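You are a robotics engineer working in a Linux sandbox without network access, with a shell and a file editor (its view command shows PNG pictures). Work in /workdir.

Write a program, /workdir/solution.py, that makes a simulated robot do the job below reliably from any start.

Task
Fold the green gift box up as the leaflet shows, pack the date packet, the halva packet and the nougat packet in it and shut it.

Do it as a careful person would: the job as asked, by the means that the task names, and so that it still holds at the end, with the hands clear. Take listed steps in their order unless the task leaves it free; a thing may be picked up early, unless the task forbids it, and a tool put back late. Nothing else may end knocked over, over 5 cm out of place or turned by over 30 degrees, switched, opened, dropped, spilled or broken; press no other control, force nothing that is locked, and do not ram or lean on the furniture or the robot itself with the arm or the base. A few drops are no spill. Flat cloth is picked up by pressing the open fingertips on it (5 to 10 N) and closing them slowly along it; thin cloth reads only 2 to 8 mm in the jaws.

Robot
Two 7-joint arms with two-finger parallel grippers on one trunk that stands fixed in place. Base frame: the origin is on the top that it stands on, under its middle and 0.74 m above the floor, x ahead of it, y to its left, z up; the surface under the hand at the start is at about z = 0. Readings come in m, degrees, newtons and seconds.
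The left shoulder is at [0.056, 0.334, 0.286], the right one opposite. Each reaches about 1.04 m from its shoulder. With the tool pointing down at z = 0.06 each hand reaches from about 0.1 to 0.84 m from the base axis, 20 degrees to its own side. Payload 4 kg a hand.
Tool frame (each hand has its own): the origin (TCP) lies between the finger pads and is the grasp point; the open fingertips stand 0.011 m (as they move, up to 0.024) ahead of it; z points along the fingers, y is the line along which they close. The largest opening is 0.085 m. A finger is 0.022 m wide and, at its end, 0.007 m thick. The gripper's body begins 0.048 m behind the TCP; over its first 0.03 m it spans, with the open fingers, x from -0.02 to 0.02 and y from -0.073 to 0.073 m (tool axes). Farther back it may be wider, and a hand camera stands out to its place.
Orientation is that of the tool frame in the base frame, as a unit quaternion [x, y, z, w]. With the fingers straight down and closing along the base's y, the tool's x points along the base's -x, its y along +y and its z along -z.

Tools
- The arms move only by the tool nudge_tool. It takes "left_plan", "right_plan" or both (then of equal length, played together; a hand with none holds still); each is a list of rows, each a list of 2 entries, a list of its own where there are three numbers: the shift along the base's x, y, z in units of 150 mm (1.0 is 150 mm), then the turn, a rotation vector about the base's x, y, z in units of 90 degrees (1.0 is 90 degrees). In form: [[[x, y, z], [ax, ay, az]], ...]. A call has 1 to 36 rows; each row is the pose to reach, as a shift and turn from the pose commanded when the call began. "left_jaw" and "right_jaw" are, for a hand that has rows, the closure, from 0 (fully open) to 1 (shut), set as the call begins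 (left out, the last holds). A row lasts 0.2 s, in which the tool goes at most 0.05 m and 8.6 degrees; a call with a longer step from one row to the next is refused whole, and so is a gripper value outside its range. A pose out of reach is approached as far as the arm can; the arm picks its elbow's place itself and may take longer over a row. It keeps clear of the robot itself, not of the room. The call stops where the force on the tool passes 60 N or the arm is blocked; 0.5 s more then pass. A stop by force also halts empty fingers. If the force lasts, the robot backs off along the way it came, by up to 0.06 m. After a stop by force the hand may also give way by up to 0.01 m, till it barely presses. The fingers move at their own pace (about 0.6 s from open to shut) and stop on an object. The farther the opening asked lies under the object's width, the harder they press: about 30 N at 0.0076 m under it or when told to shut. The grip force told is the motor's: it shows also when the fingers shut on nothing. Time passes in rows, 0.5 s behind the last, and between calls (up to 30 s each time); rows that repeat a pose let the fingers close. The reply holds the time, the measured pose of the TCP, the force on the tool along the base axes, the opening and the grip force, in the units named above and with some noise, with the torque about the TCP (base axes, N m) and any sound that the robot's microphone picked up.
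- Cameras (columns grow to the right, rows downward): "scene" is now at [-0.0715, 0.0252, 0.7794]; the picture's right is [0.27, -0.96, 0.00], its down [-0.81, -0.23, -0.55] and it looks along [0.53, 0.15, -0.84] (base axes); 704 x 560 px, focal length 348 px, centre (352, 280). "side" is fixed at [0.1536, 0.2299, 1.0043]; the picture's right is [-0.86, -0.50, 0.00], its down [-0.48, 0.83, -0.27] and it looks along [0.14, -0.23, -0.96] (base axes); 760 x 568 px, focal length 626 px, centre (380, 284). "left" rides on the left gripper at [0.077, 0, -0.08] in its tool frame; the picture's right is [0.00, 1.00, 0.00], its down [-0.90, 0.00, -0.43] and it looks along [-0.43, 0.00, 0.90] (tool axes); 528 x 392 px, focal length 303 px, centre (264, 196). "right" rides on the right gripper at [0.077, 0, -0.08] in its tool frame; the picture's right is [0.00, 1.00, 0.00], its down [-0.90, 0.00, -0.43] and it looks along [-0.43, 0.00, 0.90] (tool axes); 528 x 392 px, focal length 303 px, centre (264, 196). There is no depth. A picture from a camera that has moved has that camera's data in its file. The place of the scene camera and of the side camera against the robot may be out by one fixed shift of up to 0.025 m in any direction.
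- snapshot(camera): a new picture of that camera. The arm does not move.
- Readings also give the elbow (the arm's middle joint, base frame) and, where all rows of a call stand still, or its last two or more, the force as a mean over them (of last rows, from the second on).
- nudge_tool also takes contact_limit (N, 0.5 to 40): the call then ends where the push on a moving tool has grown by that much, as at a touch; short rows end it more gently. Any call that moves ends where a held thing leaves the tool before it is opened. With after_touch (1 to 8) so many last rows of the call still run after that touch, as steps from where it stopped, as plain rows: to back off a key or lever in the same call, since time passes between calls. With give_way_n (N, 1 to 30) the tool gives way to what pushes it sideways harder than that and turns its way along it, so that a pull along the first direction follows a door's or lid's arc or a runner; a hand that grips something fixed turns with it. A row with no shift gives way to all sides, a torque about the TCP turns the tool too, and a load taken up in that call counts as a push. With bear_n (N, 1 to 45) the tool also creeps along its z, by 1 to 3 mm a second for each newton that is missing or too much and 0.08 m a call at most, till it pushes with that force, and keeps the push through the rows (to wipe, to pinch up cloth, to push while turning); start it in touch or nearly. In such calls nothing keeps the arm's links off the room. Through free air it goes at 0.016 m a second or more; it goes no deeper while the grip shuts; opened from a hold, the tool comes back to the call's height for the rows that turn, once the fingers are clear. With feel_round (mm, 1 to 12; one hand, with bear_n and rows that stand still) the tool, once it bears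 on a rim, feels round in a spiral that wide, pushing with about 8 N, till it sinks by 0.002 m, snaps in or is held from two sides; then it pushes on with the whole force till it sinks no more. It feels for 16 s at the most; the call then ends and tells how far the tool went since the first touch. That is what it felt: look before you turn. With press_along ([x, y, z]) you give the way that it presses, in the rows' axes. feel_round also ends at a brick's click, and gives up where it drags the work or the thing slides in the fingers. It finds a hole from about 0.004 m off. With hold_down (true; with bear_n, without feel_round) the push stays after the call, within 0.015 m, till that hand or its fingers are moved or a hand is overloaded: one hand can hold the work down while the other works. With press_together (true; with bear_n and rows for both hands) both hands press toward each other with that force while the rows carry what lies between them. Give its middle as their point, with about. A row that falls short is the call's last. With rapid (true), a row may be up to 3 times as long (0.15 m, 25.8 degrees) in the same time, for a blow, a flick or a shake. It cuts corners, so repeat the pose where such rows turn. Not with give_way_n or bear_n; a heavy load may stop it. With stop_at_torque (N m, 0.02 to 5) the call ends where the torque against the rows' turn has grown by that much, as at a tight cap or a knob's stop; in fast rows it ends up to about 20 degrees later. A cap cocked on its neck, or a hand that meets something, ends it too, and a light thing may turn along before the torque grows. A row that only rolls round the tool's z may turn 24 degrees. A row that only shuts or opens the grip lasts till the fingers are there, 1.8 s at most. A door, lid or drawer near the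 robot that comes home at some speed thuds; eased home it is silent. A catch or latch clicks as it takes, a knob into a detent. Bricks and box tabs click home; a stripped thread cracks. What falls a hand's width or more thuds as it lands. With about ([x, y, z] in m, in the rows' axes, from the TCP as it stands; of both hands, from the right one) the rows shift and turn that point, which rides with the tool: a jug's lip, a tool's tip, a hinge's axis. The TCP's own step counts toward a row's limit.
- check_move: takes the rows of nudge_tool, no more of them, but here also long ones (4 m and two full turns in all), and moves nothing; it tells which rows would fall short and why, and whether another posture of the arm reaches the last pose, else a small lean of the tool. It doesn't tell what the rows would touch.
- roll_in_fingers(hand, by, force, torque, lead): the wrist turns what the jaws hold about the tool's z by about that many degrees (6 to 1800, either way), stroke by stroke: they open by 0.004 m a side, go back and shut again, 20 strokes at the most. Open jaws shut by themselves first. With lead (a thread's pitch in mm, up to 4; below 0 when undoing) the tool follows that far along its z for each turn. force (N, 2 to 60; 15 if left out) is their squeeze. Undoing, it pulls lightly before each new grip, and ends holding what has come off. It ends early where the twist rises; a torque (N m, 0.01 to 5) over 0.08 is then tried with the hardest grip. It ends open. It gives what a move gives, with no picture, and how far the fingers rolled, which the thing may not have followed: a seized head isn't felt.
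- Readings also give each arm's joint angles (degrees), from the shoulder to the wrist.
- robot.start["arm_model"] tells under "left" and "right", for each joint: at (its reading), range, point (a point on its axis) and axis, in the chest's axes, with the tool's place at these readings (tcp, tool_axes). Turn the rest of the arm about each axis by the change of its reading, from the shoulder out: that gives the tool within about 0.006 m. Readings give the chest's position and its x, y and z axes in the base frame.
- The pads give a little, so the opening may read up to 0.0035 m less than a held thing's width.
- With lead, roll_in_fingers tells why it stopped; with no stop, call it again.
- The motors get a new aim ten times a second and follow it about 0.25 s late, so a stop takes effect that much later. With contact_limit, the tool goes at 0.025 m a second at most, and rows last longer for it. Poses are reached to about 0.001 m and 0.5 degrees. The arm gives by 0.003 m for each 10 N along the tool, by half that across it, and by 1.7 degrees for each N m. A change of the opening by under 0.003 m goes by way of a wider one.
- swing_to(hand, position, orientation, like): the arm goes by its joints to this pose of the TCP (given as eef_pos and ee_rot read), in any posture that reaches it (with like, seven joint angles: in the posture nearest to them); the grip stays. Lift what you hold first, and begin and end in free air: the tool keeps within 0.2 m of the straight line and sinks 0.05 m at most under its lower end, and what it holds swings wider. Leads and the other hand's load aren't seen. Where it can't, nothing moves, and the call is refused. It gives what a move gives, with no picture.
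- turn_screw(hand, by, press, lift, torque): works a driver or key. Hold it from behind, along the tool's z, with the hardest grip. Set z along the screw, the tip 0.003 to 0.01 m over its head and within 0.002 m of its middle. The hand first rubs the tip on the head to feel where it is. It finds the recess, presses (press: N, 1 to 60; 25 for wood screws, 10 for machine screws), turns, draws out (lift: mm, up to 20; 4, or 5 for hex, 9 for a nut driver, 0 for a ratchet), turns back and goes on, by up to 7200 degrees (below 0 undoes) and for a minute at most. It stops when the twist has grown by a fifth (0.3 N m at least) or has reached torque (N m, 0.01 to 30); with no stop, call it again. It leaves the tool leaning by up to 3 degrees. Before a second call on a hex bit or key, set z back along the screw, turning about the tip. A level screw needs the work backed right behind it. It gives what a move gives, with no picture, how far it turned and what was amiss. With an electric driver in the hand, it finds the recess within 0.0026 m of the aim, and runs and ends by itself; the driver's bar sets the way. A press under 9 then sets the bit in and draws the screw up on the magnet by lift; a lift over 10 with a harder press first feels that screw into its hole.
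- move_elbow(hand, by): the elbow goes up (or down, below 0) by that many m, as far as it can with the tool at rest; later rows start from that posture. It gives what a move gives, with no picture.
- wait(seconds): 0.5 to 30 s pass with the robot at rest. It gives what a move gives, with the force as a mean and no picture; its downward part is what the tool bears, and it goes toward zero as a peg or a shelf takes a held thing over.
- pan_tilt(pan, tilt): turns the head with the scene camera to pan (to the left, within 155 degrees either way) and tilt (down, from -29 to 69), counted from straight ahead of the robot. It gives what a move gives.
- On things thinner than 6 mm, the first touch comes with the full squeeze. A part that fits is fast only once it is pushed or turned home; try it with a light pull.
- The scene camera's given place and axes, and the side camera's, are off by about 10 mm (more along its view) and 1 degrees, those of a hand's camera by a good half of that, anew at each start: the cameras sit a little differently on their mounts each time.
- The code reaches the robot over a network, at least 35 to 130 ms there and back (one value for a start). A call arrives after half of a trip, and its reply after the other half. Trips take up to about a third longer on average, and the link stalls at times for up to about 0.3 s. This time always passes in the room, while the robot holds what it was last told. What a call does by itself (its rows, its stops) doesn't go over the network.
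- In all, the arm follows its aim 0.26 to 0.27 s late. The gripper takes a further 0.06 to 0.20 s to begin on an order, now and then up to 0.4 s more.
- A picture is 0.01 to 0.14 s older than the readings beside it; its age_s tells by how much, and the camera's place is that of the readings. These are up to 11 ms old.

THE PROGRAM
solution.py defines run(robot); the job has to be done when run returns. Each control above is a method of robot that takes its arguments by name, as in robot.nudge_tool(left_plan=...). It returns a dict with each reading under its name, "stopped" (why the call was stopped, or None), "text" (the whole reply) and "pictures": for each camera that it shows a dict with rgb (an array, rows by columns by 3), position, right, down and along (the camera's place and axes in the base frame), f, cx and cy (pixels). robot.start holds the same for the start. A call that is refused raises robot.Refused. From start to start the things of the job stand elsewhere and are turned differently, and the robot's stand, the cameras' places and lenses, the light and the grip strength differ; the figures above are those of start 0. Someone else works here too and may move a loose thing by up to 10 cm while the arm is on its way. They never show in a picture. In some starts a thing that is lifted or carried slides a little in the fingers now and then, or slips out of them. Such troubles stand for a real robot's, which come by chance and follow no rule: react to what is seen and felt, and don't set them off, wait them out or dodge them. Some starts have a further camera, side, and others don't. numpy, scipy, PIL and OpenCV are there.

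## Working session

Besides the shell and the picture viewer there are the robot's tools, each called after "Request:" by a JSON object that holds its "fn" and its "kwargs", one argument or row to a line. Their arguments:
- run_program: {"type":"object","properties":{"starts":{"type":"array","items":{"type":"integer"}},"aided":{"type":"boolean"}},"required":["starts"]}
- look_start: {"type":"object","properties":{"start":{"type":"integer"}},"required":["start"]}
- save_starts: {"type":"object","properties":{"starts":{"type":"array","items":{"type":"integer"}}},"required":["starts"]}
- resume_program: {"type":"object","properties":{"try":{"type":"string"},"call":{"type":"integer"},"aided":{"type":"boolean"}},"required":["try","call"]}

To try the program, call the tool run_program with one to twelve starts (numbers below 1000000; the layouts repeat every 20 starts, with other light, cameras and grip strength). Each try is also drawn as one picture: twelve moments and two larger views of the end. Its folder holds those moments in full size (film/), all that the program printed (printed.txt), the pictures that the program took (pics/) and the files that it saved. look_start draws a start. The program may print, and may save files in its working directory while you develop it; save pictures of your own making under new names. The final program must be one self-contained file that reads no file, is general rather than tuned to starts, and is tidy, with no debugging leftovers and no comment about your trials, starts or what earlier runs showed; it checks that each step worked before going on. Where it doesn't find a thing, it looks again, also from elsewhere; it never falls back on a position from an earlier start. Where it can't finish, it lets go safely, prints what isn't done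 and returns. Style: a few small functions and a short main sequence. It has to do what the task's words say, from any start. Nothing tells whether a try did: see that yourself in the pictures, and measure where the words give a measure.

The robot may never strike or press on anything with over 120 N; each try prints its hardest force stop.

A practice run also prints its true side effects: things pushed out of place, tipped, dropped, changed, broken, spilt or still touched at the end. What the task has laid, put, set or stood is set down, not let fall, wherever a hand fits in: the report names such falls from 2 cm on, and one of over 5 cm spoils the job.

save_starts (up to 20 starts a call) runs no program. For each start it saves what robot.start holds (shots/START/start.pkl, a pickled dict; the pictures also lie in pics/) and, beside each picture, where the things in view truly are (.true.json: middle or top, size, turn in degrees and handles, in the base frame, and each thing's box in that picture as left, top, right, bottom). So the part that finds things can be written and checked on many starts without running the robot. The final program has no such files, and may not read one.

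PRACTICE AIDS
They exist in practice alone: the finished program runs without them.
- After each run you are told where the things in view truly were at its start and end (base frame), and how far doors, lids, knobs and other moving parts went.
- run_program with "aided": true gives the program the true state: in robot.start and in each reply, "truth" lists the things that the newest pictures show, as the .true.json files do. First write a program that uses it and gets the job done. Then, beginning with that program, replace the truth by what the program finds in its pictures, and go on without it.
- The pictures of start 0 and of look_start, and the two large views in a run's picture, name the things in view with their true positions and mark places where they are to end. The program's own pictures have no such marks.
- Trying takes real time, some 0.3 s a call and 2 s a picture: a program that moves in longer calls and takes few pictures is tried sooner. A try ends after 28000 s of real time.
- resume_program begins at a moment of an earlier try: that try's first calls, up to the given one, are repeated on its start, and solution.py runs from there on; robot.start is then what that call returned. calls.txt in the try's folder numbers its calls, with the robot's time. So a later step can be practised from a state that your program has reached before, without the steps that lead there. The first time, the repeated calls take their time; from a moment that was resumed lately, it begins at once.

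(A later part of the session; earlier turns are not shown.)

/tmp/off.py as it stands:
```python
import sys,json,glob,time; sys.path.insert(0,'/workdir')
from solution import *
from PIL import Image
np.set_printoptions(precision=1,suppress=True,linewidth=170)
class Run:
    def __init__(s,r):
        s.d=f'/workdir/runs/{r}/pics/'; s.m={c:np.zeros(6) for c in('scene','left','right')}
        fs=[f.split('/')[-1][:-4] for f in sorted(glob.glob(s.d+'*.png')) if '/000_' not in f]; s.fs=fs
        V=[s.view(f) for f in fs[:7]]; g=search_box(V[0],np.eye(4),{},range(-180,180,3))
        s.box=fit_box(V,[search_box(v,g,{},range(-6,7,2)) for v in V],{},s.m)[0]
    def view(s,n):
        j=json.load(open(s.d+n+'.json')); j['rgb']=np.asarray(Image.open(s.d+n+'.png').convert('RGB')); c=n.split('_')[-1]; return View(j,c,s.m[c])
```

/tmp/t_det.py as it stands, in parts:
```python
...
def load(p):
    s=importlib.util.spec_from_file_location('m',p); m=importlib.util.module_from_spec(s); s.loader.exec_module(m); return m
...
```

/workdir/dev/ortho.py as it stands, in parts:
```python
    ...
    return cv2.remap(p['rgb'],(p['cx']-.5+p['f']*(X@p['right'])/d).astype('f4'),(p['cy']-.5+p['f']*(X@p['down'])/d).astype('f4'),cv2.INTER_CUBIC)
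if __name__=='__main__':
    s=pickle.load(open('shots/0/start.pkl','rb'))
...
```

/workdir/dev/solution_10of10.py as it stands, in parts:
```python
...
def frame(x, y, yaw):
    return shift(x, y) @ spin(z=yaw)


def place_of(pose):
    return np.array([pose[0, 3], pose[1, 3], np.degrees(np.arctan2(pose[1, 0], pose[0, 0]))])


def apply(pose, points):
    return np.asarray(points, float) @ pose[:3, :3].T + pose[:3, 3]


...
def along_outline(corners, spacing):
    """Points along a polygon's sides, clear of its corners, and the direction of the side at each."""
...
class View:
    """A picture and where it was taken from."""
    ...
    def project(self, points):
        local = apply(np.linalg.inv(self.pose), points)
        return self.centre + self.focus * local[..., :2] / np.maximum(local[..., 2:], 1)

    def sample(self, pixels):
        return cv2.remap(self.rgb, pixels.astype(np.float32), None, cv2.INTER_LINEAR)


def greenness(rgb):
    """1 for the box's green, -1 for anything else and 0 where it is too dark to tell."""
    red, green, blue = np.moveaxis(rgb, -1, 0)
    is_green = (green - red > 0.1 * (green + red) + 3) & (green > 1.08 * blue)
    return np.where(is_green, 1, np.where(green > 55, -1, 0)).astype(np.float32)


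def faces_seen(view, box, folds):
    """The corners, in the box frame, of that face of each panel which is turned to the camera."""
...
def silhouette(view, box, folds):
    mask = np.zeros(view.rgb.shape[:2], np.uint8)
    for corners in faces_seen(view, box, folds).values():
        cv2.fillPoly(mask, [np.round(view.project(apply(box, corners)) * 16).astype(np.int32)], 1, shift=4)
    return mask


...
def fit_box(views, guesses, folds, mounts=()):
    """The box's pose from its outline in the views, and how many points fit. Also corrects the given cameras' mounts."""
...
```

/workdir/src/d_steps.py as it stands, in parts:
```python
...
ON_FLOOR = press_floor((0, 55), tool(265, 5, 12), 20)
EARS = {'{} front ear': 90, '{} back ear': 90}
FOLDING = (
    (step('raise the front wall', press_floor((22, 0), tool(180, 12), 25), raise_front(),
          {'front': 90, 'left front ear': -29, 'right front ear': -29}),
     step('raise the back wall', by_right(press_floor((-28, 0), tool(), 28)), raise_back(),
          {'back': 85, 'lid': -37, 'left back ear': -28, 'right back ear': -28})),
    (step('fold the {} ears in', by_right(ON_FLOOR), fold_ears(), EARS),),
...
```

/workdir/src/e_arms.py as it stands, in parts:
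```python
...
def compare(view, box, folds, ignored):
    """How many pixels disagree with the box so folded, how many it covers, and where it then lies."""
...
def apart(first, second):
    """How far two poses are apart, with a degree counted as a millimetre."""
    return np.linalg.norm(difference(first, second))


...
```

```bash
cd /workdir; grep "^#### [0-9]" runs/080_start100/log.txt | cut -c1-110; ls runs/080_start100/pics/*scene.png | xargs -n1 basename | tr '\n' ' '; for d in runs/*; do echo -n "$(basename $d):$(ls $d/state* 2>/dev/null | wc -l)/$(ls $d/pics 2>/dev/null| wc -l) "; done
```

```text
#### 27 t50 survey: (296 107 -3) e(-0.3 -0.3 0.0)  () c0 
#### 56 t137 raise the front wall: (276 103 -1) e(-0.5 -0.2 0.5) fw=91 lfe=-30 rfe=-30 (0 8 16) c0 
#### 114 t294 raise the back wall: (271 101 -0) e(-0.8 -0.1 0.3) bw=85 l=-36 lbe=-27 rbe=-27 (8 0 16 0 8 15) c
#### 144 t372 left ears in: (377 61 -18) e(-0.7 0.1 0.3) bw=80 fw=87 lbe=89 lfe=88 (1 2 3) c0 
#### 178 t468 right ears in: (317 100 -0) e(-0.9 -0.4 0.2) bw=86 fw=92 rbe=90 rfe=88 (0 1 3) c0 
#### 271 t682 right side: (317 102 0) e(-2.0 0.2 -0.1) riw=88 row=90 rwt=92 (2 1 10 5 1 11 0 7 14) c2 
#### 312 t769 left side: (349 83 -9) e(-2.3 -2.0 1.2) liw=86 low=90 lwt=93 (0 7 13) c4 
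#### 338 t830 left wing: (350 85 -10) e(-2.3 -2.0 0.8) llw=92 riw=91 rwt=88 (0 4 4) c4 
#### 365 t891 right wing: (348 85 -11) e(-2.2 -2.8 1.1) rlw=94 (2 6 8) c4 
#### 384 t926 flap: (347 87 -12) e(-2.4 -2.0 0.6) tf=54 (2 5 5) c4 
#### 412 t969 pack date: (347 88 -12) e(-2.5 -2.6 0.8)  () c4 d(7 56 1)
#### 440 t1012 pack halva: (347 88 -12) e(-2.5 -2.5 0.9)  () c4 d(7 56 1) h(8 -51 -2)
#### 469 t1060 pack nougat: (347 88 -12) e(-2.8 -2.1 0.7)  () c4 d(7 56 1) h(8 -53 -1) n(8 -0 179)
#### 515 t1155 shut: (343 87 -12) e(2.3 -0.7 0.6) l=97 tf=82 (50 48 41 17 12 6 36 64 3 6 11 31 37 40 33 41) c4
000_scene.png 007_scene.png 033_scene.png 034_scene.png 035_scene.png 049_scene.png 054_scene.png 072_scene.png 073_scene.png 084_scene.png 109_scene.png 110_scene.png 111_scene.png 116_scene.png 142_scene.png 143_scene.png 153_scene.png 158_scene.png 175_scene.png 176_scene.png 186_scene.png 190_scene.png 212_scene.png 213_scene.png 234_scene.png 235_scene.png 236_scene.png 240_scene.png 273_scene.png 274_scene.png 278_scene.png 309_scene.png 310_scene.png 319_scene.png 323_scene.png 351_scene.png 352_scene.png 356_scene.png 378_scene.png 379_scene.png 384_scene.png 406_scene.png 407_scene.png 412_scene.png 425_scene.png 426_scene.png 439_scene.png 443_scene.png 452_scene.png 453_scene.png 454_scene.png 467_scene.png 471_scene.png 480_scene.png 481_scene.png 482_scene.png 494_scene.png 498_scene.png 509_scene.png 510_scene.png 511_scene.png 526_scene.png 536_scene.png 002_start0:0/0 003_start0:0/0 004_start0:0/0 005_start0:0/0 006_start0:0/0 007_start0:0/0 008_start0:0/0 009_start0:0/0 010_start0:0/0 011_start0:0/0 012_start0:0/0 013_start0:0/0 014_start0:0/0 015_start0:0/0 016_start0:0/0 017_start0:0/0 018_start0:0/0 019_start0:0/0 020_start0:0/0 021_start0:0/0 022_start0:0/0 023_start0:0/0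 024_start0:0/0 025_start0:0/0 026_start0:0/0 027_start0:0/0 028_start0:0/0 029_start0:0/0 030_start0:0/0 031_start0:0/0 032_start0:0/0 033_start0:0/0 034_start0:0/0 035_start12:0/0 035_start2:0/0 035_start3:0/0 035_start6:0/0 036_start0:0/0 036_start14:0/0 036_start7:0/0 037_start0:2/0 038_start0:4/0 039_start0:0/0 040_start0:5/0 041_start0:11/0 042_start0:14/0 042_start14:1/0 042_start4:14/0 042_start9:8/0 043_start0:1/0 044_start1:14/0 044_start10:14/0 044_start12:5/0 044_start13:5/0 044_start14:1/0 044_start17:12/0 044_start18:13/0 044_start3:5/0 044_start5:5/0 044_start6:5/0 044_start7:3/0 044_start9:1/0 045_start5:1/0 046_start5:2/0 047_start5:1/0 048_start5:1/0 049_start5:2/0 050_start5:2/0 051_start5:0/0 052_start5:2/0 053_start21:5/0 053_start22:5/0 053_start30:13/0 053_start36:5/0 054_start21:1/0 055_start21:1/0 056_start21:1/0 057_start21:1/0 058_start21:1/0 059_start21:0/0 060_start21:0/0 061_start21:0/0 062_start21:1/0 063_start42:13/0 063_start48:1/0 063_start54:13/0 063_start56:13/0 064_start56:1/0 065_start60:13/0 065_start64:13/0 065_start68:13/0 065_start69:13/0 065_start73:2/0 065_start79:14/0 066_start68:1/0 067_start79:0/0 068_start56:2/0 069_start73:4/0 070_start71:14/0 070_start75:14/0 070_start88:14/0 070_start93:14/0 071_start100:14/0 071_start101:14/0 071_start109:14/0 071_start110:3/0 071_start114:0/0 071_start117:14/0 072_start110:0/0 073_start110:2/0 074_start102:14/0 074_start103:14/0 074_start104:14/0 074_start105:14/0 074_start130:14/0 074_start134:14/0 077_start106:0/128 077_start107:0/118 077_start112:0/122 077_start116:0/118 077_start118:0/134 078_start108:0/114 078_start111:0/130 078_start113:0/138 078_start115:0/122 078_start119:0/138 079_start106:14/208 079_start111:14/212 079_start112:14/422 080_start100:14/154 080_start101:5/88 080_start108:5/88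 081_start100:7/84 081_start101:6/86 081_start108:7/82 082_start101:7/82 083_start210:0/134 083_start211:0/128 083_start212:0/142 083_start214:0/118 083_start219:0/130 
```

```bash
cd /workdir; cat > /tmp/ds.py <<'E'
exec(open('/tmp/off.py').read())
import pickle,re,os
D=[];seen=set()
for d in sorted(glob.glob('/workdir/runs/0[78]*')):
    if not os.path.exists(d+'/log.txt') or not glob.glob(d+'/pics/*.png'): continue
    fs=[f[:-4] for f in sorted(glob.glob(d+'/pics/*.png'),key=lambda f:int(f.split('/')[-1].split('_')[0])) if '/000_' not in f]
    st=d.split('start')[-1]; k=-1
    for l in open(d+'/log.txt'):
        if re.match(r'\d+ snapshot',l): k+=1
        m=re.match(r'#### (\d+) t\d+ (.*?): \((.*?)\) e\((.*?)\)',l)
        if not m: continue
        n=int(m[1]); p=f'{d}/state_{n:03d}.pkl'
        if m[2].startswith(('shut',)) or (st,m[2]) in seen: continue
        S=pickle.load(open(p,'rb')); seen.add((st,m[2]))
        nsnap=len([1 for q in open(d+'/log.txt') if re.match(r'\d+ snapshot',q)])
        pic=fs[k-(nsnap-len(fs))]
        if not pic.endswith('scene'): print('??',pic,nsnap,len(fs)); continue
        D.append(dict(pic=pic,name=m[2],folds=S['folds'],mount=S['mounts']['scene'],true=S['box']@frame(*map(float,m[4].split())),old=S['box'],run=d.split('/')[-1]))
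pickle.dump(D,open('/tmp/ds.pkl','wb'))
from collections import Counter
print(len(D),Counter(x['run'] for x in D)); print(Counter(x['name'] for x in D))
E
python3 /tmp/ds.py
cat > /tmp/ds2.py <<'E'
exec(open('/tmp/off.py').read())
import pickle
D=[]
steps_=[s for st in FOLDING for s in st]
ST=[{}]
for s in steps_: ST.append({**ST[-1],**s.folds})
for r in sys.argv[2:]:
    R=Run(r); k=0; box=R.box
    for f in R.fs[7:]:
        if not f.endswith('scene'): continue
        v=R.view(f)
        fits=[compare(v,box,s,np.False_) for s in ST[k:k+2]]
        j=int(np.argmin([w-0.003*a*(i==0) for i,(w,a,_) in enumerate(fits)])); k+=j; box=fits[j][2]
        D.append(dict(pic=R.d+f,name=k,folds=ST[k],mount=R.m['scene'],old=box,run=r))
    print(r,[x['name'] for x in D if x['run']==r],flush=True)
pickle.dump(D,open(sys.argv[1],'wb'))
E
export OMP_NUM_THREADS=1 OPENBLAS_NUM_THREADS=1
(time python3 /tmp/ds2.py /tmp/dsA.pkl $(ls runs | grep -E "^(083|077_start10)") ) > /tmp/a.log 2>&1 &
(time python3 /tmp/ds2.py /tmp/dsB.pkl $(ls runs | grep -E "^(078|077_start11)") ) > /tmp/b.log 2>&1 &
sleep 120; cat /tmp/a.log /tmp/b.log
```

```text
?? /workdir/runs/079_start106/pics/042_right 100 100
65 Counter({'079_start111': 13, '079_start112': 13, '080_start100': 13, '079_start106': 12, '080_start101': 5, '080_start108': 5, '081_start108': 2, '081_start101': 1, '082_start101': 1})
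Counter({'raise the front wall': 6, 'raise the back wall': 6, 'left ears in': 6, 'right ears in': 6, 'right side': 6, 'left side': 6, 'survey': 5, 'left wing': 4, 'right wing': 4, 'flap': 4, 'pack date': 4, 'pack halva': 4, 'pack nougat': 4})
077_start106 [0, 0, 0, 0, 0, 0, 0, 1, 1, 1, 2, 2, 2, 2, 3, 3, 3, 3, 4, 4, 4, 5, 5, 5, 6, 6, 6, 6, 7, 7, 7, 7, 8, 8, 8, 9, 9, 9, 9, 9, 9, 9, 9, 9]
077_start107 [0, 0, 0, 0, 0, 1, 1, 1, 1, 2, 2, 2, 2, 2, 2, 3, 3, 4, 4, 4, 5, 5, 5, 5, 6, 6, 6, 6, 7, 7, 7, 8, 8, 8, 9, 9, 9, 9, 9, 9, 9, 9, 9, 9]
083_start210 [0, 0, 0, 0, 0, 0, 0, 0, 1, 1, 1, 2, 2, 2, 2, 3, 3, 3, 3, 4, 4, 4, 5, 5, 5, 5, 6, 6, 6, 6, 7, 7, 7, 7, 8, 8, 8, 9, 9, 9, 9, 9, 9, 9, 9, 9, 9, 9, 9, 9, 9, 9]
083_start211 [0, 0, 0, 0, 0, 0, 1, 1, 1, 2, 2, 2, 2, 3, 3, 3, 3, 4, 4, 4, 5, 5, 5, 5, 6, 6, 6, 7, 7, 7, 8, 8, 8, 9, 9, 9, 9, 9, 9, 9, 9, 9, 9, 9, 9, 9, 9, 9]
083_start212 [0, 0, 0, 0, 0, 0, 0, 1, 1, 1, 1, 2, 2, 2, 2, 3, 3, 3, 3, 4, 4, 4, 5, 5, 5, 5, 6, 6, 6, 7, 7, 7, 7, 8, 8, 8, 9, 9, 9, 9, 9, 9, 9, 9, 9, 9, 9, 9, 9, 9, 9]
077_start112 [0, 0, 0, 0, 0, 0, 0, 1, 1, 1, 2, 2, 2, 2, 3, 3, 3, 3, 4, 4, 4, 5, 5, 5, 6, 6, 6, 6, 7, 7, 7, 8, 8, 8, 9, 9, 9, 9, 9, 9, 9, 9, 9, 9]
077_start116 [0, 0, 0, 0, 0, 1, 1, 1, 2, 2, 2, 2, 3, 3, 3, 3, 4, 4, 4, 5, 5, 5, 5, 6, 6, 6, 7, 7, 7, 8, 8, 8, 9, 9, 9, 9, 9, 9, 9, 9, 9, 9, 9]
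077_start118 [0, 0, 0, 0, 0, 0, 0, 0, 0, 1, 1, 1, 2, 2, 2, 2, 3, 3, 3, 3, 4, 4, 4, 4, 4, 4, 5, 5, 5, 5, 6, 6, 6, 6, 7, 7, 7, 8, 8, 8, 9, 9, 9, 9, 9, 9, 9, 9, 9, 9]
078_start108 [0, 0, 0, 0, 0, 1, 1, 1, 2, 2, 2, 2, 3, 3, 3, 3, 4, 4, 4, 5, 5, 5, 5, 6, 6, 6, 7, 7, 7, 7, 8, 8, 8, 9, 9, 9, 9, 9, 9, 9, 9, 9]
078_start111 [0, 0, 0, 0, 0, 0, 1, 1, 1, 2, 2, 2, 2, 3, 3, 3, 3, 3, 3, 4, 4, 4, 5, 5, 5, 5, 6, 6, 6, 7, 7, 7, 8, 8, 8, 9, 9, 9, 9, 9, 9, 9, 9, 9, 9, 9, 9]
```

```bash
cd /workdir; cat > /tmp/ev.py <<'E'
exec(open('/tmp/off.py').read())
import pickle, solution
def mkview(x):
    j=json.load(open(x['pic']+'.json')); j['rgb']=np.asarray(Image.open(x['pic']+'.png').convert('RGB')); return View(j,'scene',x['mount'])
def make(kind):
  def box_edges(view, box, folds, reach):
    loose = ('ear', 'lid', 'wing', 'flap') if 'back' in folds else ('front ear',) if folds else ()
    loose += tuple(name for name, angle in folds.items() if angle < 80)
    sides = [along_outline(corners, 4) for name, corners in faces_seen(view, box, folds).items() if not name.endswith(loose)]
    points, directions = (np.vstack(part) for part in zip(*sides))
    pixels = view.project(apply(box, points))
    normals = (view.project(apply(box, points + directions)) - pixels) @ [[0, 1], [-1, 0]]
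    normals /= np.linalg.norm(normals, axis=1, keepdims=True)
    steps = np.arange(-reach, reach + 0.1, 0.5)
    lines = (pixels[:, None] + normals[:, None] * steps[:, None]).astype(np.float32)
    covered = cv2.remap(silhouette(view, box, folds), lines, None, cv2.INTER_NEAREST)
    flip = covered[:, -1] == 1
    normals[flip], lines[flip], covered[flip] = -normals[flip], lines[flip, ::-1], covered[flip, ::-1]
    colours = view.sample(lines)
    good = (covered == (steps < 0))[:, abs(steps) > 1.6].all(axis=1)
    r,g=colours[...,0],colours[...,1]
    if kind[0]=='old':
        good &= (greenness(colours[:, 0]) > 0) & (greenness(colours[:, -1]) < 0)
    else:
        good &= ((g-r).max(axis=1)-(g-r)[:,-1] > 7) & ((g-r).max(axis=1)>0.04*g.min(axis=1)+1) & (greenness(colours[:, -1]) < 0)
    if kind[0] in('old','lev'):
        level = (g-kind[1]*r)[good]
        level = (level - level[:, -1:]) / np.maximum(level[:, :1] - level[:, -1:], 1)
        offsets = np.clip(3 * level - 1, 0, 1).sum(axis=1) * 0.5 - reach - 0.25
    else:
        rise=np.diff((kind[1]*r-g)[good],axis=1)
        w=np.maximum(rise-kind[2]*rise.max(axis=1,keepdims=True),1e-6)
        offsets=w@(steps[1:]-0.25)/w.sum(axis=1)
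    return points[good], pixels[good] + normals[good] * offsets[:, None], normals[good]
  return box_edges
if __name__=='__main__':
  T=pickle.load(open('/tmp/ds.pkl','rb')); U=pickle.load(open('/tmp/dsA.pkl','rb'))+pickle.load(open('/tmp/dsB.pkl','rb'))
  U=[x for i,x in enumerate(U) if i%4==0 or (x['run']=='083_start214' and x['name']>=6)]
  for x in T+U: x['v']=mkview(x)
  for kind in eval(sys.argv[1]):
    solution.box_edges=make(kind); print('==',kind)
    E=np.array([place_of(np.linalg.inv(fit_box([x['v']],[x['true']@frame(3,-3,1)],x['folds'])[0])@x['true']) for x in T])
    for nm,sel in (('flat',lambda f:not f),('walls',lambda f:f and 'right top' not in f),('sides',lambda f:'right top' in f)):
        e=E[[bool(sel(x['folds'])) for x in T]]; print(' ',nm,'mean',e.mean(0),'sd',e.std(0),'max',abs(e).max(0))
    S=[];C=[];O=[]
    for x in U:
        F=[fit_box([x['v']],[x['old']@frame(*d)],x['folds']) for d in((0,0,0),(9,5,1),(-9,-5,-1))]
        S.append(max(apart(F[0][0],f[0]) for f in F)); C.append(max(f[1] for f in F)); O.append(apart(F[0][0],x['old']))
    S=np.array(S); print('  spread',np.percentile(S,[50,90,97,100]),'count',np.percentile(C,[0,3,10,50]),'vs old',np.percentile(O,[50,90,97,100]))
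    print('  worst',[(U[i]['pic'].split('start')[1].replace('/pics','')[:-6],U[i]['name'],round(S[i],1)) for i in np.argsort(-S)[:7]],flush=True)
E
sleep 45; tail -5 /tmp/a.log /tmp/b.log 2>/dev/null; tail -n 5 /tmp/a.log; export OMP_NUM_THREADS=1 OPENBLAS_NUM_THREADS=1
python3 /tmp/ev.py "[('old',1),('lev',1),('lev',1.5),('lev',2)]" > /tmp/a2.log 2>&1 &
python3 /tmp/ev.py "[('grad',1.5,.5),('grad',2,.5),('grad',4,.5),('grad',1.25,.5)]" > /tmp/b2.log 2>&1; wait; cat /tmp/a2.log /tmp/b2.log
```

```text
083_start219 [0, 0, 0, 0, 0, 1, 1, 1, 2, 2, 2, 2, 3, 3, 3, 3, 4, 4, 4, 5, 5, 5, 6, 6, 6, 6, 7, 7, 7, 8, 8, 8, 9, 9, 9, 9, 9, 9, 9, 9, 9, 9, 9, 9, 9, 9, 9, 9, 9]

real	2m33.440s
user	2m31.074s
sys	0m0.294s
== ('old', 1)
  flat mean [-0.6 -0.7  0.1] sd [0.6 0.3 0.1] max [1.4 1.  0.2]
  walls mean [-1.3 -0.3  0. ] sd [2.2 0.9 0.7] max [11.2  2.   3.2]
  sides mean [-1.7 -1.4  0.6] sd [0.8 1.6 0.5] max [2.8 4.5 1.3]
  spread [0.  0.3 1.5 9.1] count [ 48.  157.2 190.2 242. ] vs old [ 0.   0.2  1.1 17.6]
  worst [('214/406', 7, np.float64(9.1)), ('214/448', 7, np.float64(4.1)), ('111/464', 9, np.float64(3.6)), ('214/127', 1, np.float64(2.7)), ('116/309', 8, np.float64(1.8)), ('214/097', 1, np.float64(1.8)), ('214/386', 7, np.float64(1.2))]
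== ('lev', 1)
  flat mean [-0.6 -0.7  0.1] sd [0.6 0.2 0.1] max [1.4 1.  0.2]
  walls mean [-0.9 -0.3  0.1] sd [0.8 0.9 0.2] max [2.4 2.  0.6]
  sides mean [-1.5 -1.4  0.7] sd [0.8 1.6 0.5] max [2.7 4.3 1.3]
  spread [0.  0.2 1.  9.1] count [ 50.  163.6 215.6 255. ] vs old [ 0.1  0.4  2.7 14.7]
  worst [('214/406', 7, np.float64(9.1)), ('214/448', 7, np.float64(3.4)), ('214/127', 1, np.float64(2.5)), ('214/097', 1, np.float64(2.5)), ('214/434', 7, np.float64(1.3)), ('214/415', 7, np.float64(1.0)), ('214/439', 7, np.float64(1.0))]
== ('lev', 1.5)
  flat mean [-0.2 -0.6  0.1] sd [0.6 0.2 0.1] max [1.  1.  0.2]
  walls mean [ 0.2 -0.3  0.3] sd [1.6 0.9 0.6] max [6.7 1.9 3.1]
  sides mean [ 0.6 -0.1  0.2] sd [0.7 1.3 0.3] max [2.2 4.4 0.8]
  spread [0.  0.1 0.3 3.2] count [ 48.  210.3 222.  260. ] vs old [ 2.1  3.3 18.  20.5]
  worst [('214/097', 1, np.float64(3.2)), ('214/171', 2, np.float64(2.0)), ('214/127', 1, np.float64(0.6)), ('119/422', 9, np.float64(0.4)), ('119/371', 9, np.float64(0.3)), ('212/278', 5, np.float64(0.3)), ('119/458', 9, np.float64(0.3))]
== ('lev', 2)
  flat mean [-0.1 -0.6  0.1] sd [0.6 0.2 0.1] max [1.  1.  0.2]
  walls mean [ 0.7 -0.3  0.3] sd [2.3 0.9 0.8] max [10.6  2.   4.1]
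  sides mean [0.8 0.  0.2] sd [0.7 1.2 0.3] max [2.6 4.4 0.7]
  spread [0.  0.1 0.2 3.1] count [ 47.  208.2 221.6 259. ] vs old [ 2.5  3.7 18.1 20.7]
  worst [('214/097', 1, np.float64(3.1)), ('214/171', 2, np.float64(1.6)), ('214/127', 1, np.float64(0.7)), ('106/437', 9, np.float64(0.4)), ('115/323', 7, np.float64(0.3)), ('108/332', 9, np.float64(0.2)), ('214/425', 7, np.float64(0.2))]
== ('grad', 1.5, 0.5)
  flat mean [-0.1 -0.6  0.1] sd [0.6 0.2 0.1] max [1.  1.  0.2]
  walls mean [ 0.  -0.3  0.1] sd [1.5 0.9 0.4] max [6.2 2.  1.6]
  sides mean [ 0.3 -0.3  0.2] sd [0.6 1.4 0.3] max [1.6 4.6 0.8]
  spread [0.  0.1 0.5 2.1] count [ 48.  208.6 223.  259. ] vs old [ 2.   3.  16.8 18.2]
  worst [('214/171', 2, np.float64(2.1)), ('119/422', 9, np.float64(0.8)), ('119/458', 9, np.float64(0.8)), ('214/097', 1, np.float64(0.8)), ('119/371', 9, np.float64(0.7)), ('119/336', 9, np.float64(0.5)), ('106/437', 9, np.float64(0.5))]
== ('grad', 2, 0.5)
  flat mean [-0.1 -0.6  0.1] sd [0.7 0.2 0.1] max [1.  1.  0.2]
  walls mean [-0.1 -0.3  0.2] sd [0.9 1.  0.2] max [2.2 2.1 0.8]
  sides mean [ 0.4 -0.2  0.1] sd [0.7 1.4 0.3] max [1.8 4.7 0.7]
  spread [0.  0.1 0.4 2.4] count [ 48.  202.6 221.6 257. ] vs old [ 2.   3.1 16.9 18.4]
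  worst [('214/171', 2, np.float64(2.4)), ('214/097', 1, np.float64(1.2)), ('119/458', 9, np.float64(0.8)), ('119/371', 9, np.float64(0.6)), ('106/437', 9, np.float64(0.4)), ('210/242', 5, np.float64(0.4)), ('119/422', 9, np.float64(0.3))]
== ('grad', 4, 0.5)
  flat mean [-0.  -0.6  0.1] sd [0.7 0.2 0.1] max [1.  0.9 0.2]
  walls mean [-0.  -0.3  0.2] sd [1.1 1.  0.3] max [3.2 2.2 1. ]
  sides mean [ 0.5 -0.3  0.1] sd [0.7 1.4 0.4] max [2.1 4.7 0.7]
  spread [0.  0.1 0.4 2.5] count [ 48.  203.5 219.  256. ] vs old [ 2.1  3.2 16.6 18.5]
  worst [('214/097', 1, np.float64(2.5)), ('214/171', 2, np.float64(1.3)), ('119/422', 9, np.float64(0.7)), ('119/458', 9, np.float64(0.6)), ('106/437', 9, np.float64(0.6)), ('214/127', 1, np.float64(0.5)), ('212/352', 7, np.float64(0.3))]
== ('grad', 1.25, 0.5)
  flat mean [-0.2 -0.6  0.1] sd [0.6 0.2 0.1] max [1.  1.  0.2]
  walls mean [-0.4 -0.3  0.1] sd [0.8 0.9 0.2] max [1.9 1.9 0.6]
  sides mean [ 0.  -0.4  0.2] sd [0.6 1.4 0.3] max [1.4 4.5 0.9]
  spread [0.  0.1 0.3 2.9] count [ 48. 203. 224. 261.] vs old [ 1.7  2.8 15.9 17.7]
  worst [('214/171', 2, np.float64(2.9)), ('119/422', 9, np.float64(1.1)), ('214/097', 1, np.float64(1.1)), ('214/127', 1, np.float64(1.0)), ('214/416', 7, np.float64(0.7)), ('211/234', 5, np.float64(0.4)), ('212/352', 7, np.float64(0.3))]
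```

```bash
cd /workdir; cat > /tmp/ev2.py <<'E'
__name__='x'
exec(open('/tmp/ev.py').read())
T=pickle.load(open('/tmp/ds.pkl','rb')); U=pickle.load(open('/tmp/dsA.pkl','rb'))+pickle.load(open('/tmp/dsB.pkl','rb'))
solution.box_edges=make(('grad',1.5,.5))
for x in T: x['v']=mkview(x)
E=np.array([place_of(np.linalg.inv(fit_box([x['v']],[x['true']@frame(3,-3,1)],x['folds'])[0])@x['true']) for x in T])
o=np.argsort(-np.linalg.norm(E,axis=1))
for i in o[:8]: print(T[i]['pic'],T[i]['name'],E[i])
sel=[T[o[0]],T[o[1]]]+[x for x in U if x['pic'].endswith(('214/pics/171_scene','214/pics/406_scene'))]
c=Image.new('RGB',(1400,1400))
for k,x in enumerate(sel):
    v=mkview(x); b=fit_box([v],[x.get('true',x['old'])@frame(3,-3,1)],x['folds'])[0]
    p,px,n=solution.box_edges(v,b,x['folds'],4); m=v.project(b[:3,3]).astype(int); h=100; z=3.5
    im=np.clip(v.rgb*220/np.percentile(v.rgb,90),0,255).astype(np.uint8)
    im=np.array(Image.fromarray(im).crop((m[0]-h,m[1]-h,m[0]+h,m[1]+h)).resize((700,700),Image.BICUBIC))
    f=lambda q:tuple(np.round((q-m+h+.5)*z).astype(int))
    for q in px: cv2.circle(im,f(q),1,(255,0,0),-1)
    for q in v.project(apply(b,p)): cv2.circle(im,f(q),1,(0,0,255),-1)
    c.paste(Image.fromarray(im),(k%2*700,k//2*700))
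c.save('/workdir/v/a.png')
E
python3 /tmp/ev2.py
```

```text
/workdir/runs/080_start108/pics/153_scene raise the back wall [ 6.2 -0.2 -1.6]
/workdir/runs/079_start106/pics/306_scene right side [1.4 4.6 0.4]
/workdir/runs/081_start108/pics/232_scene right side [-0.9  2.1  0.5]
/workdir/runs/079_start106/pics/348_scene left side [-0.5  2.3  0.1]
/workdir/runs/080_start108/pics/071_scene raise the front wall [-1.9 -1.4  0. ]
/workdir/runs/079_start111/pics/371_scene right wing [ 0.2 -2.2  0.4]
/workdir/runs/079_start106/pics/227_scene left ears in [-0.7  2.   0.1]
/workdir/runs/079_start111/pics/342_scene left wing [ 0.5 -2.  -0.3]
```

View /workdir/v/a.png

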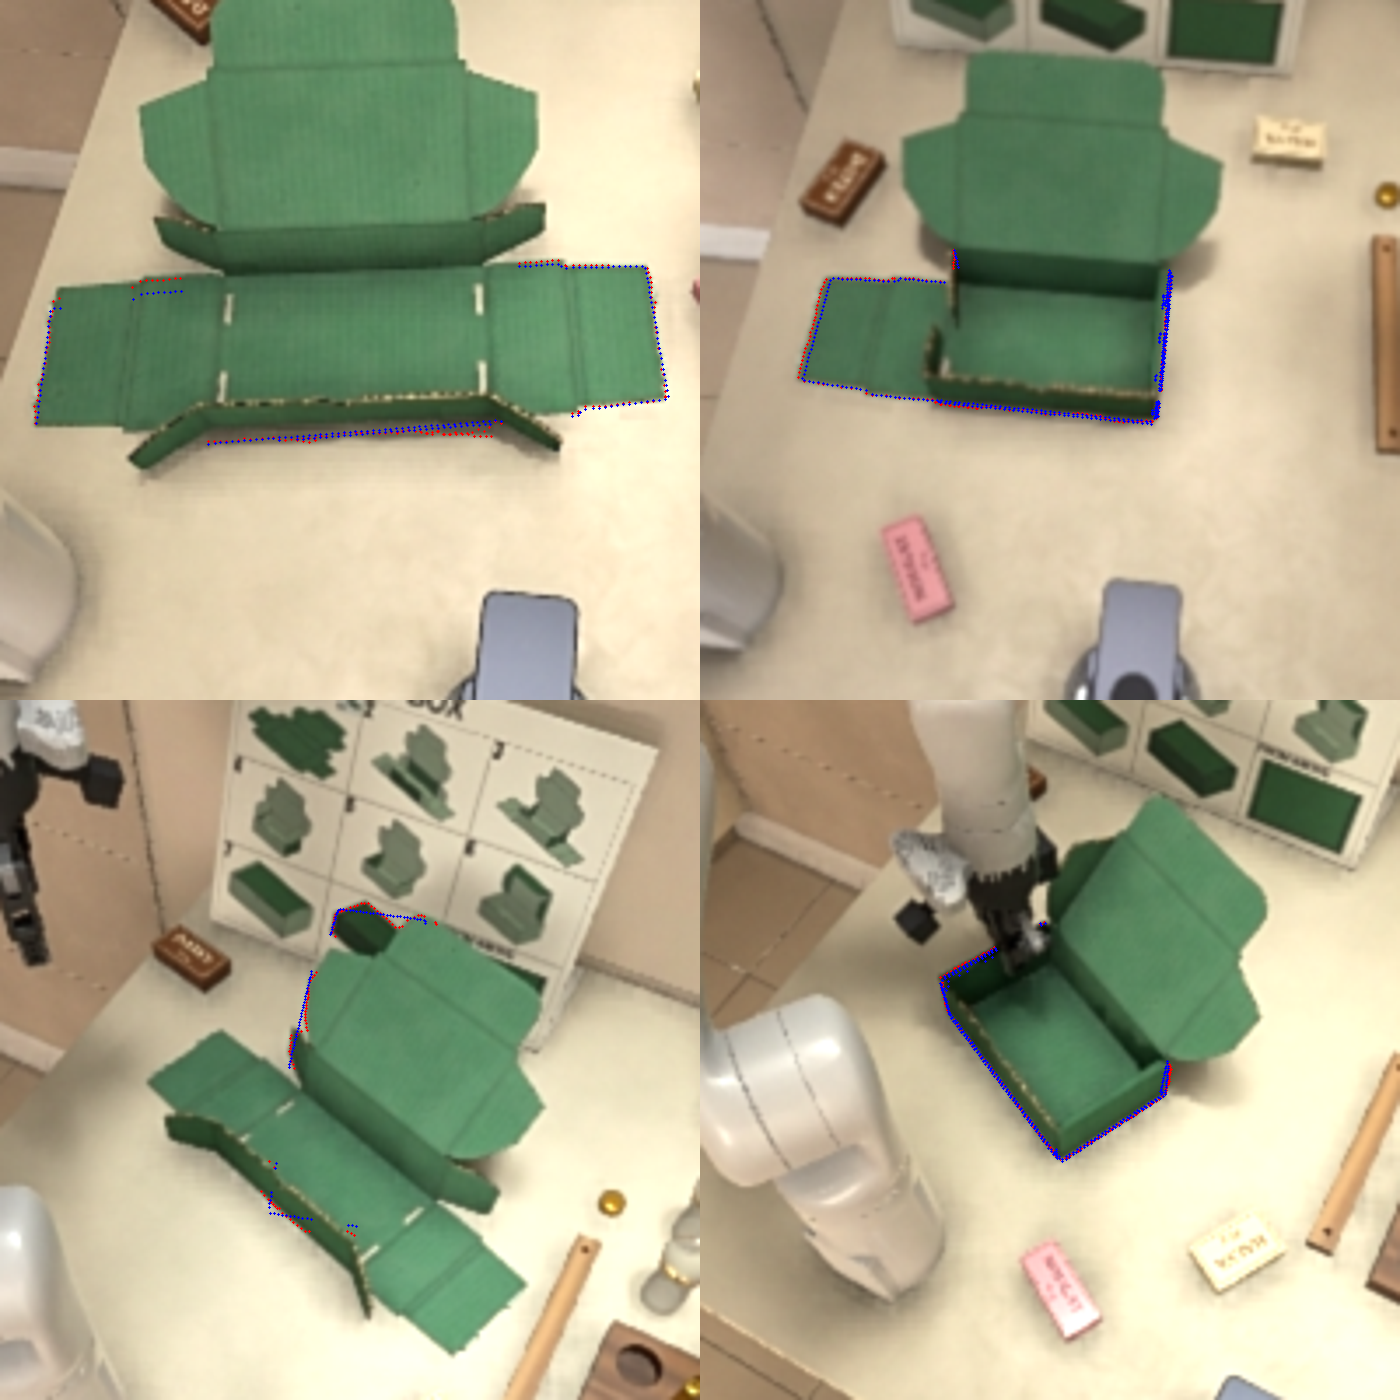

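```bash
cd /workdir; cat > /tmp/ev3.py <<'E'
__name__='x'
exec(open('/tmp/ev.py').read())
def make2(k,contrast=6):
  def box_edges(view, box, folds, reach):
    loose = ('ear', 'lid', 'wing', 'flap') if 'back' in folds else ('front ear',) if folds else ()
    loose += tuple(name for name, angle in folds.items() if angle < 80)
    sides = [along_outline(corners, 4) for name, corners in faces_seen(view, box, folds).items() if not name.endswith(loose)]
    points, directions = (np.vstack(part) for part in zip(*sides))
    pixels = view.project(apply(box, points))
    normals = (view.project(apply(box, points + directions)) - pixels) @ [[0, 1], [-1, 0]]
    normals /= np.linalg.norm(normals, axis=1, keepdims=True)
    def across(*steps):
        return (pixels[:, None] + normals[:, None] * np.array(steps)[:, None]).astype(np.float32)
    covered = cv2.remap(silhouette(view, box, folds), across(-4, -2, 2, 4), None, cv2.INTER_NEAREST) @ [1, 1, -1, -1]
    normals *= np.sign(covered)[:, None]
    steps = np.arange(-reach, reach + 0.1, 0.5)
    rise = np.diff(view.sample(across(*steps)) @ (k, -1, 0))
    weights = np.maximum(rise - rise.max(axis=1, keepdims=True) / 2, 1e-6)
    pixels += normals * (weights @ (steps[1:] - 0.25) / weights.sum(axis=1))[:, None]
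    inside, outside = view.sample(across(-2, 3)).transpose(1, 0, 2)
    good = (abs(covered) == 2) & (greenness(outside) < 0) & ((outside - inside) @ (1, -1, 0) > contrast)
    return points[good], pixels[good], normals[good]
  return box_edges
def evaluate(kinds):
  T=pickle.load(open('/tmp/ds.pkl','rb')); U=pickle.load(open('/tmp/dsA.pkl','rb'))+pickle.load(open('/tmp/dsB.pkl','rb'))
  U=[x for i,x in enumerate(U) if (i%4==1 or (x['run']=='083_start214' and x['name']>=6)) and not (x['run']=='083_start214' and x['name'] in (1,2))]
  for x in T+U: x['v']=mkview(x)
  for kind in kinds:
    solution.box_edges=make(kind) if isinstance(kind[0],str) else make2(*kind); print('==',kind)
    P=((3,-3,1),(-5,4,-1),(7,2,-2))
    E=np.array([[place_of(np.linalg.inv(fit_box([x['v']],[x['true']@frame(*p)],x['folds'])[0])@x['true']) for p in P] for x in T])
    for nm,sel in (('flat',lambda f:not f),('walls',lambda f:f and 'right top' not in f),('sides',lambda f:'right top' in f)):
        e=E[[bool(sel(x['folds'])) for x in T]].reshape(-1,3); print(' ',nm,'mean',e.mean(0),'sd',e.std(0),'max',abs(e).max(0))
    S=[];C=[];O=[]
    for x in U:
        F=[fit_box([x['v']],[x['old']@frame(*d)],x['folds']) for d in((0,0,0),(12,6,2),(-12,-6,-2))]
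        S.append(max(apart(F[0][0],f[0]) for f in F)); C.append(max(f[1] for f in F)); O.append(apart(F[0][0],x['old']))
    S=np.array(S); O=np.array(O); print('  spread',np.percentile(S,[50,90,97,100]),'count',np.percentile(C,[0,3,10,50]),'vs old',np.percentile(O,[50,90,97,100]))
    nm=lambda i:U[i]['pic'].split('start')[1].replace('/pics','')[:-6]+':%d'%U[i]['name']
    print('  worst',[(nm(i),round(float(S[i]),1)) for i in np.argsort(-S)[:5]],[(nm(i),round(float(O[i]),1)) for i in np.argsort(-O) if '214/' not in nm(i)][:4],flush=True)
if len(sys.argv)>1: evaluate(eval(sys.argv[1]))
E
export OMP_NUM_THREADS=1 OPENBLAS_NUM_THREADS=1
python3 /tmp/ev3.py "[('grad',1.25,.5),(1.25,6),(1.5,6)]" > /tmp/a2.log 2>&1 &
python3 /tmp/ev3.py "[('grad',2,.5),(2,6),(1.5,4)]" > /tmp/b2.log 2>&1; wait; cat /tmp/a2.log /tmp/b2.log
```

```text
== ('grad', 1.25, 0.5)
  flat mean [-0.2 -0.6  0.1] sd [0.6 0.2 0.1] max [1.  1.  0.2]
  walls mean [-0.4 -0.3  0.2] sd [0.8 0.9 0.3] max [1.9 1.9 1.7]
  sides mean [ 0.  -0.4  0.2] sd [0.6 1.4 0.3] max [1.4 4.5 0.9]
  spread [  0.    0.1   0.8 383.9] count [ 15.  211.  225.  262.5] vs old [  1.7   2.8  16.3 373.5]
  worst [('113/173:3', 383.9), ('210/138:2', 60.5), ('214/176:3', 4.2), ('212/337:7', 2.4), ('116/355:9', 2.2)] [('113/173:3', 373.5), ('210/138:2', 43.6), ('113/458:9', 3.3), ('113/362:8', 3.2)]
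== (1.25, 6)
  flat mean [-0.2 -0.6  0.1] sd [0.6 0.2 0.1] max [1.  1.  0.2]
  walls mean [-0.3 -0.3  0.2] sd [0.8 0.9 0.3] max [1.9 2.  1.6]
  sides mean [ 0.1 -0.4  0.2] sd [0.6 1.4 0.3] max [1.4 4.5 0.8]
  spread [  0.    0.1   1.2 143.9] count [ 29.  212.1 226.  264. ] vs old [ 1.7  2.9 16.4 43.5]
  worst [('113/173:3', 143.9), ('210/138:2', 80.5), ('107/148:2', 23.1), ('214/176:3', 4.6), ('212/337:7', 2.4)] [('210/138:2', 43.5), ('113/173:3', 36.1), ('113/458:9', 3.4), ('113/362:8', 3.3)]
== (1.5, 6)
  flat mean [-0.1 -0.6  0.1] sd [0.6 0.2 0.1] max [1.  1.  0.2]
  walls mean [-0.3 -0.3  0.1] sd [0.8 0.9 0.2] max [1.9 2.  0.6]
  sides mean [ 0.3 -0.3  0.1] sd [0.6 1.4 0.3] max [1.6 4.7 0.8]
  spread [ 0.   0.1  0.6 84.9] count [ 30. 210. 225. 262.] vs old [ 2.   3.2 17.1 43.5]
  worst [('210/138:2', 84.9), ('113/173:3', 43.4), ('107/148:2', 22.9), ('214/176:3', 4.8), ('119/351:9', 0.9)] [('210/138:2', 43.5), ('113/173:3', 14.1), ('211/235:5', 3.5), ('113/362:8', 3.4)]
== ('grad', 2, 0.5)
  flat mean [-0.1 -0.6  0.1] sd [0.7 0.2 0.1] max [1.  1.  0.2]
  walls mean [-0.1 -0.3  0.2] sd [0.9 1.  0.2] max [2.2 2.1 0.8]
  sides mean [ 0.4 -0.2  0.1] sd [0.7 1.4 0.3] max [1.8 4.8 0.7]
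  spread [ 0.   0.1  0.4 72.9] count [ 11.  208.6 223.  258. ] vs old [ 2.1  3.2 17.2 55.4]
  worst [('210/138:2', 72.9), ('113/173:3', 29.0), ('214/176:3', 5.4), ('115/345:8', 0.9), ('119/438:9', 0.7)] [('210/138:2', 55.4), ('113/173:3', 5.0), ('211/235:5', 4.3), ('113/362:8', 3.5)]
== (2, 6)
  flat mean [-0.1 -0.6  0.1] sd [0.7 0.2 0.1] max [1.  1.  0.2]
  walls mean [-0.1 -0.3  0.2] sd [0.9 0.9 0.2] max [2.1 2.  0.7]
  sides mean [ 0.4 -0.2  0.1] sd [0.7 1.4 0.3] max [1.8 4.8 0.7]
  spread [ 0.   0.1  0.5 58.2] count [ 37.  208.7 225.  259.5] vs old [ 2.1  3.3 17.2 43.6]
  worst [('210/138:2', 58.2), ('113/173:3', 48.8), ('107/148:2', 23.2), ('214/176:3', 4.2), ('115/345:8', 0.8)] [('210/138:2', 43.6), ('113/173:3', 14.8), ('211/235:5', 4.3), ('113/458:9', 3.5)]
== (1.5, 4)
  flat mean [-0.1 -0.6  0.1] sd [0.6 0.2 0.1] max [1.  1.  0.2]
  walls mean [-0.1 -0.3  0.2] sd [1.1 0.9 0.4] max [6.7 2.  2.9]
  sides mean [ 0.3 -0.3  0.1] sd [0.6 1.4 0.3] max [1.6 4.7 0.8]
  spread [ 0.   0.1  0.5 87.9] count [ 28.  210.  225.5 262. ] vs old [ 2.   3.2 17.9 43.5]
  worst [('210/138:2', 87.9), ('113/173:3', 48.1), ('107/148:2', 23.2), ('214/176:3', 3.7), ('119/351:9', 0.9)] [('210/138:2', 43.5), ('113/173:3', 21.9), ('211/235:5', 3.5), ('113/362:8', 3.4)]
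```

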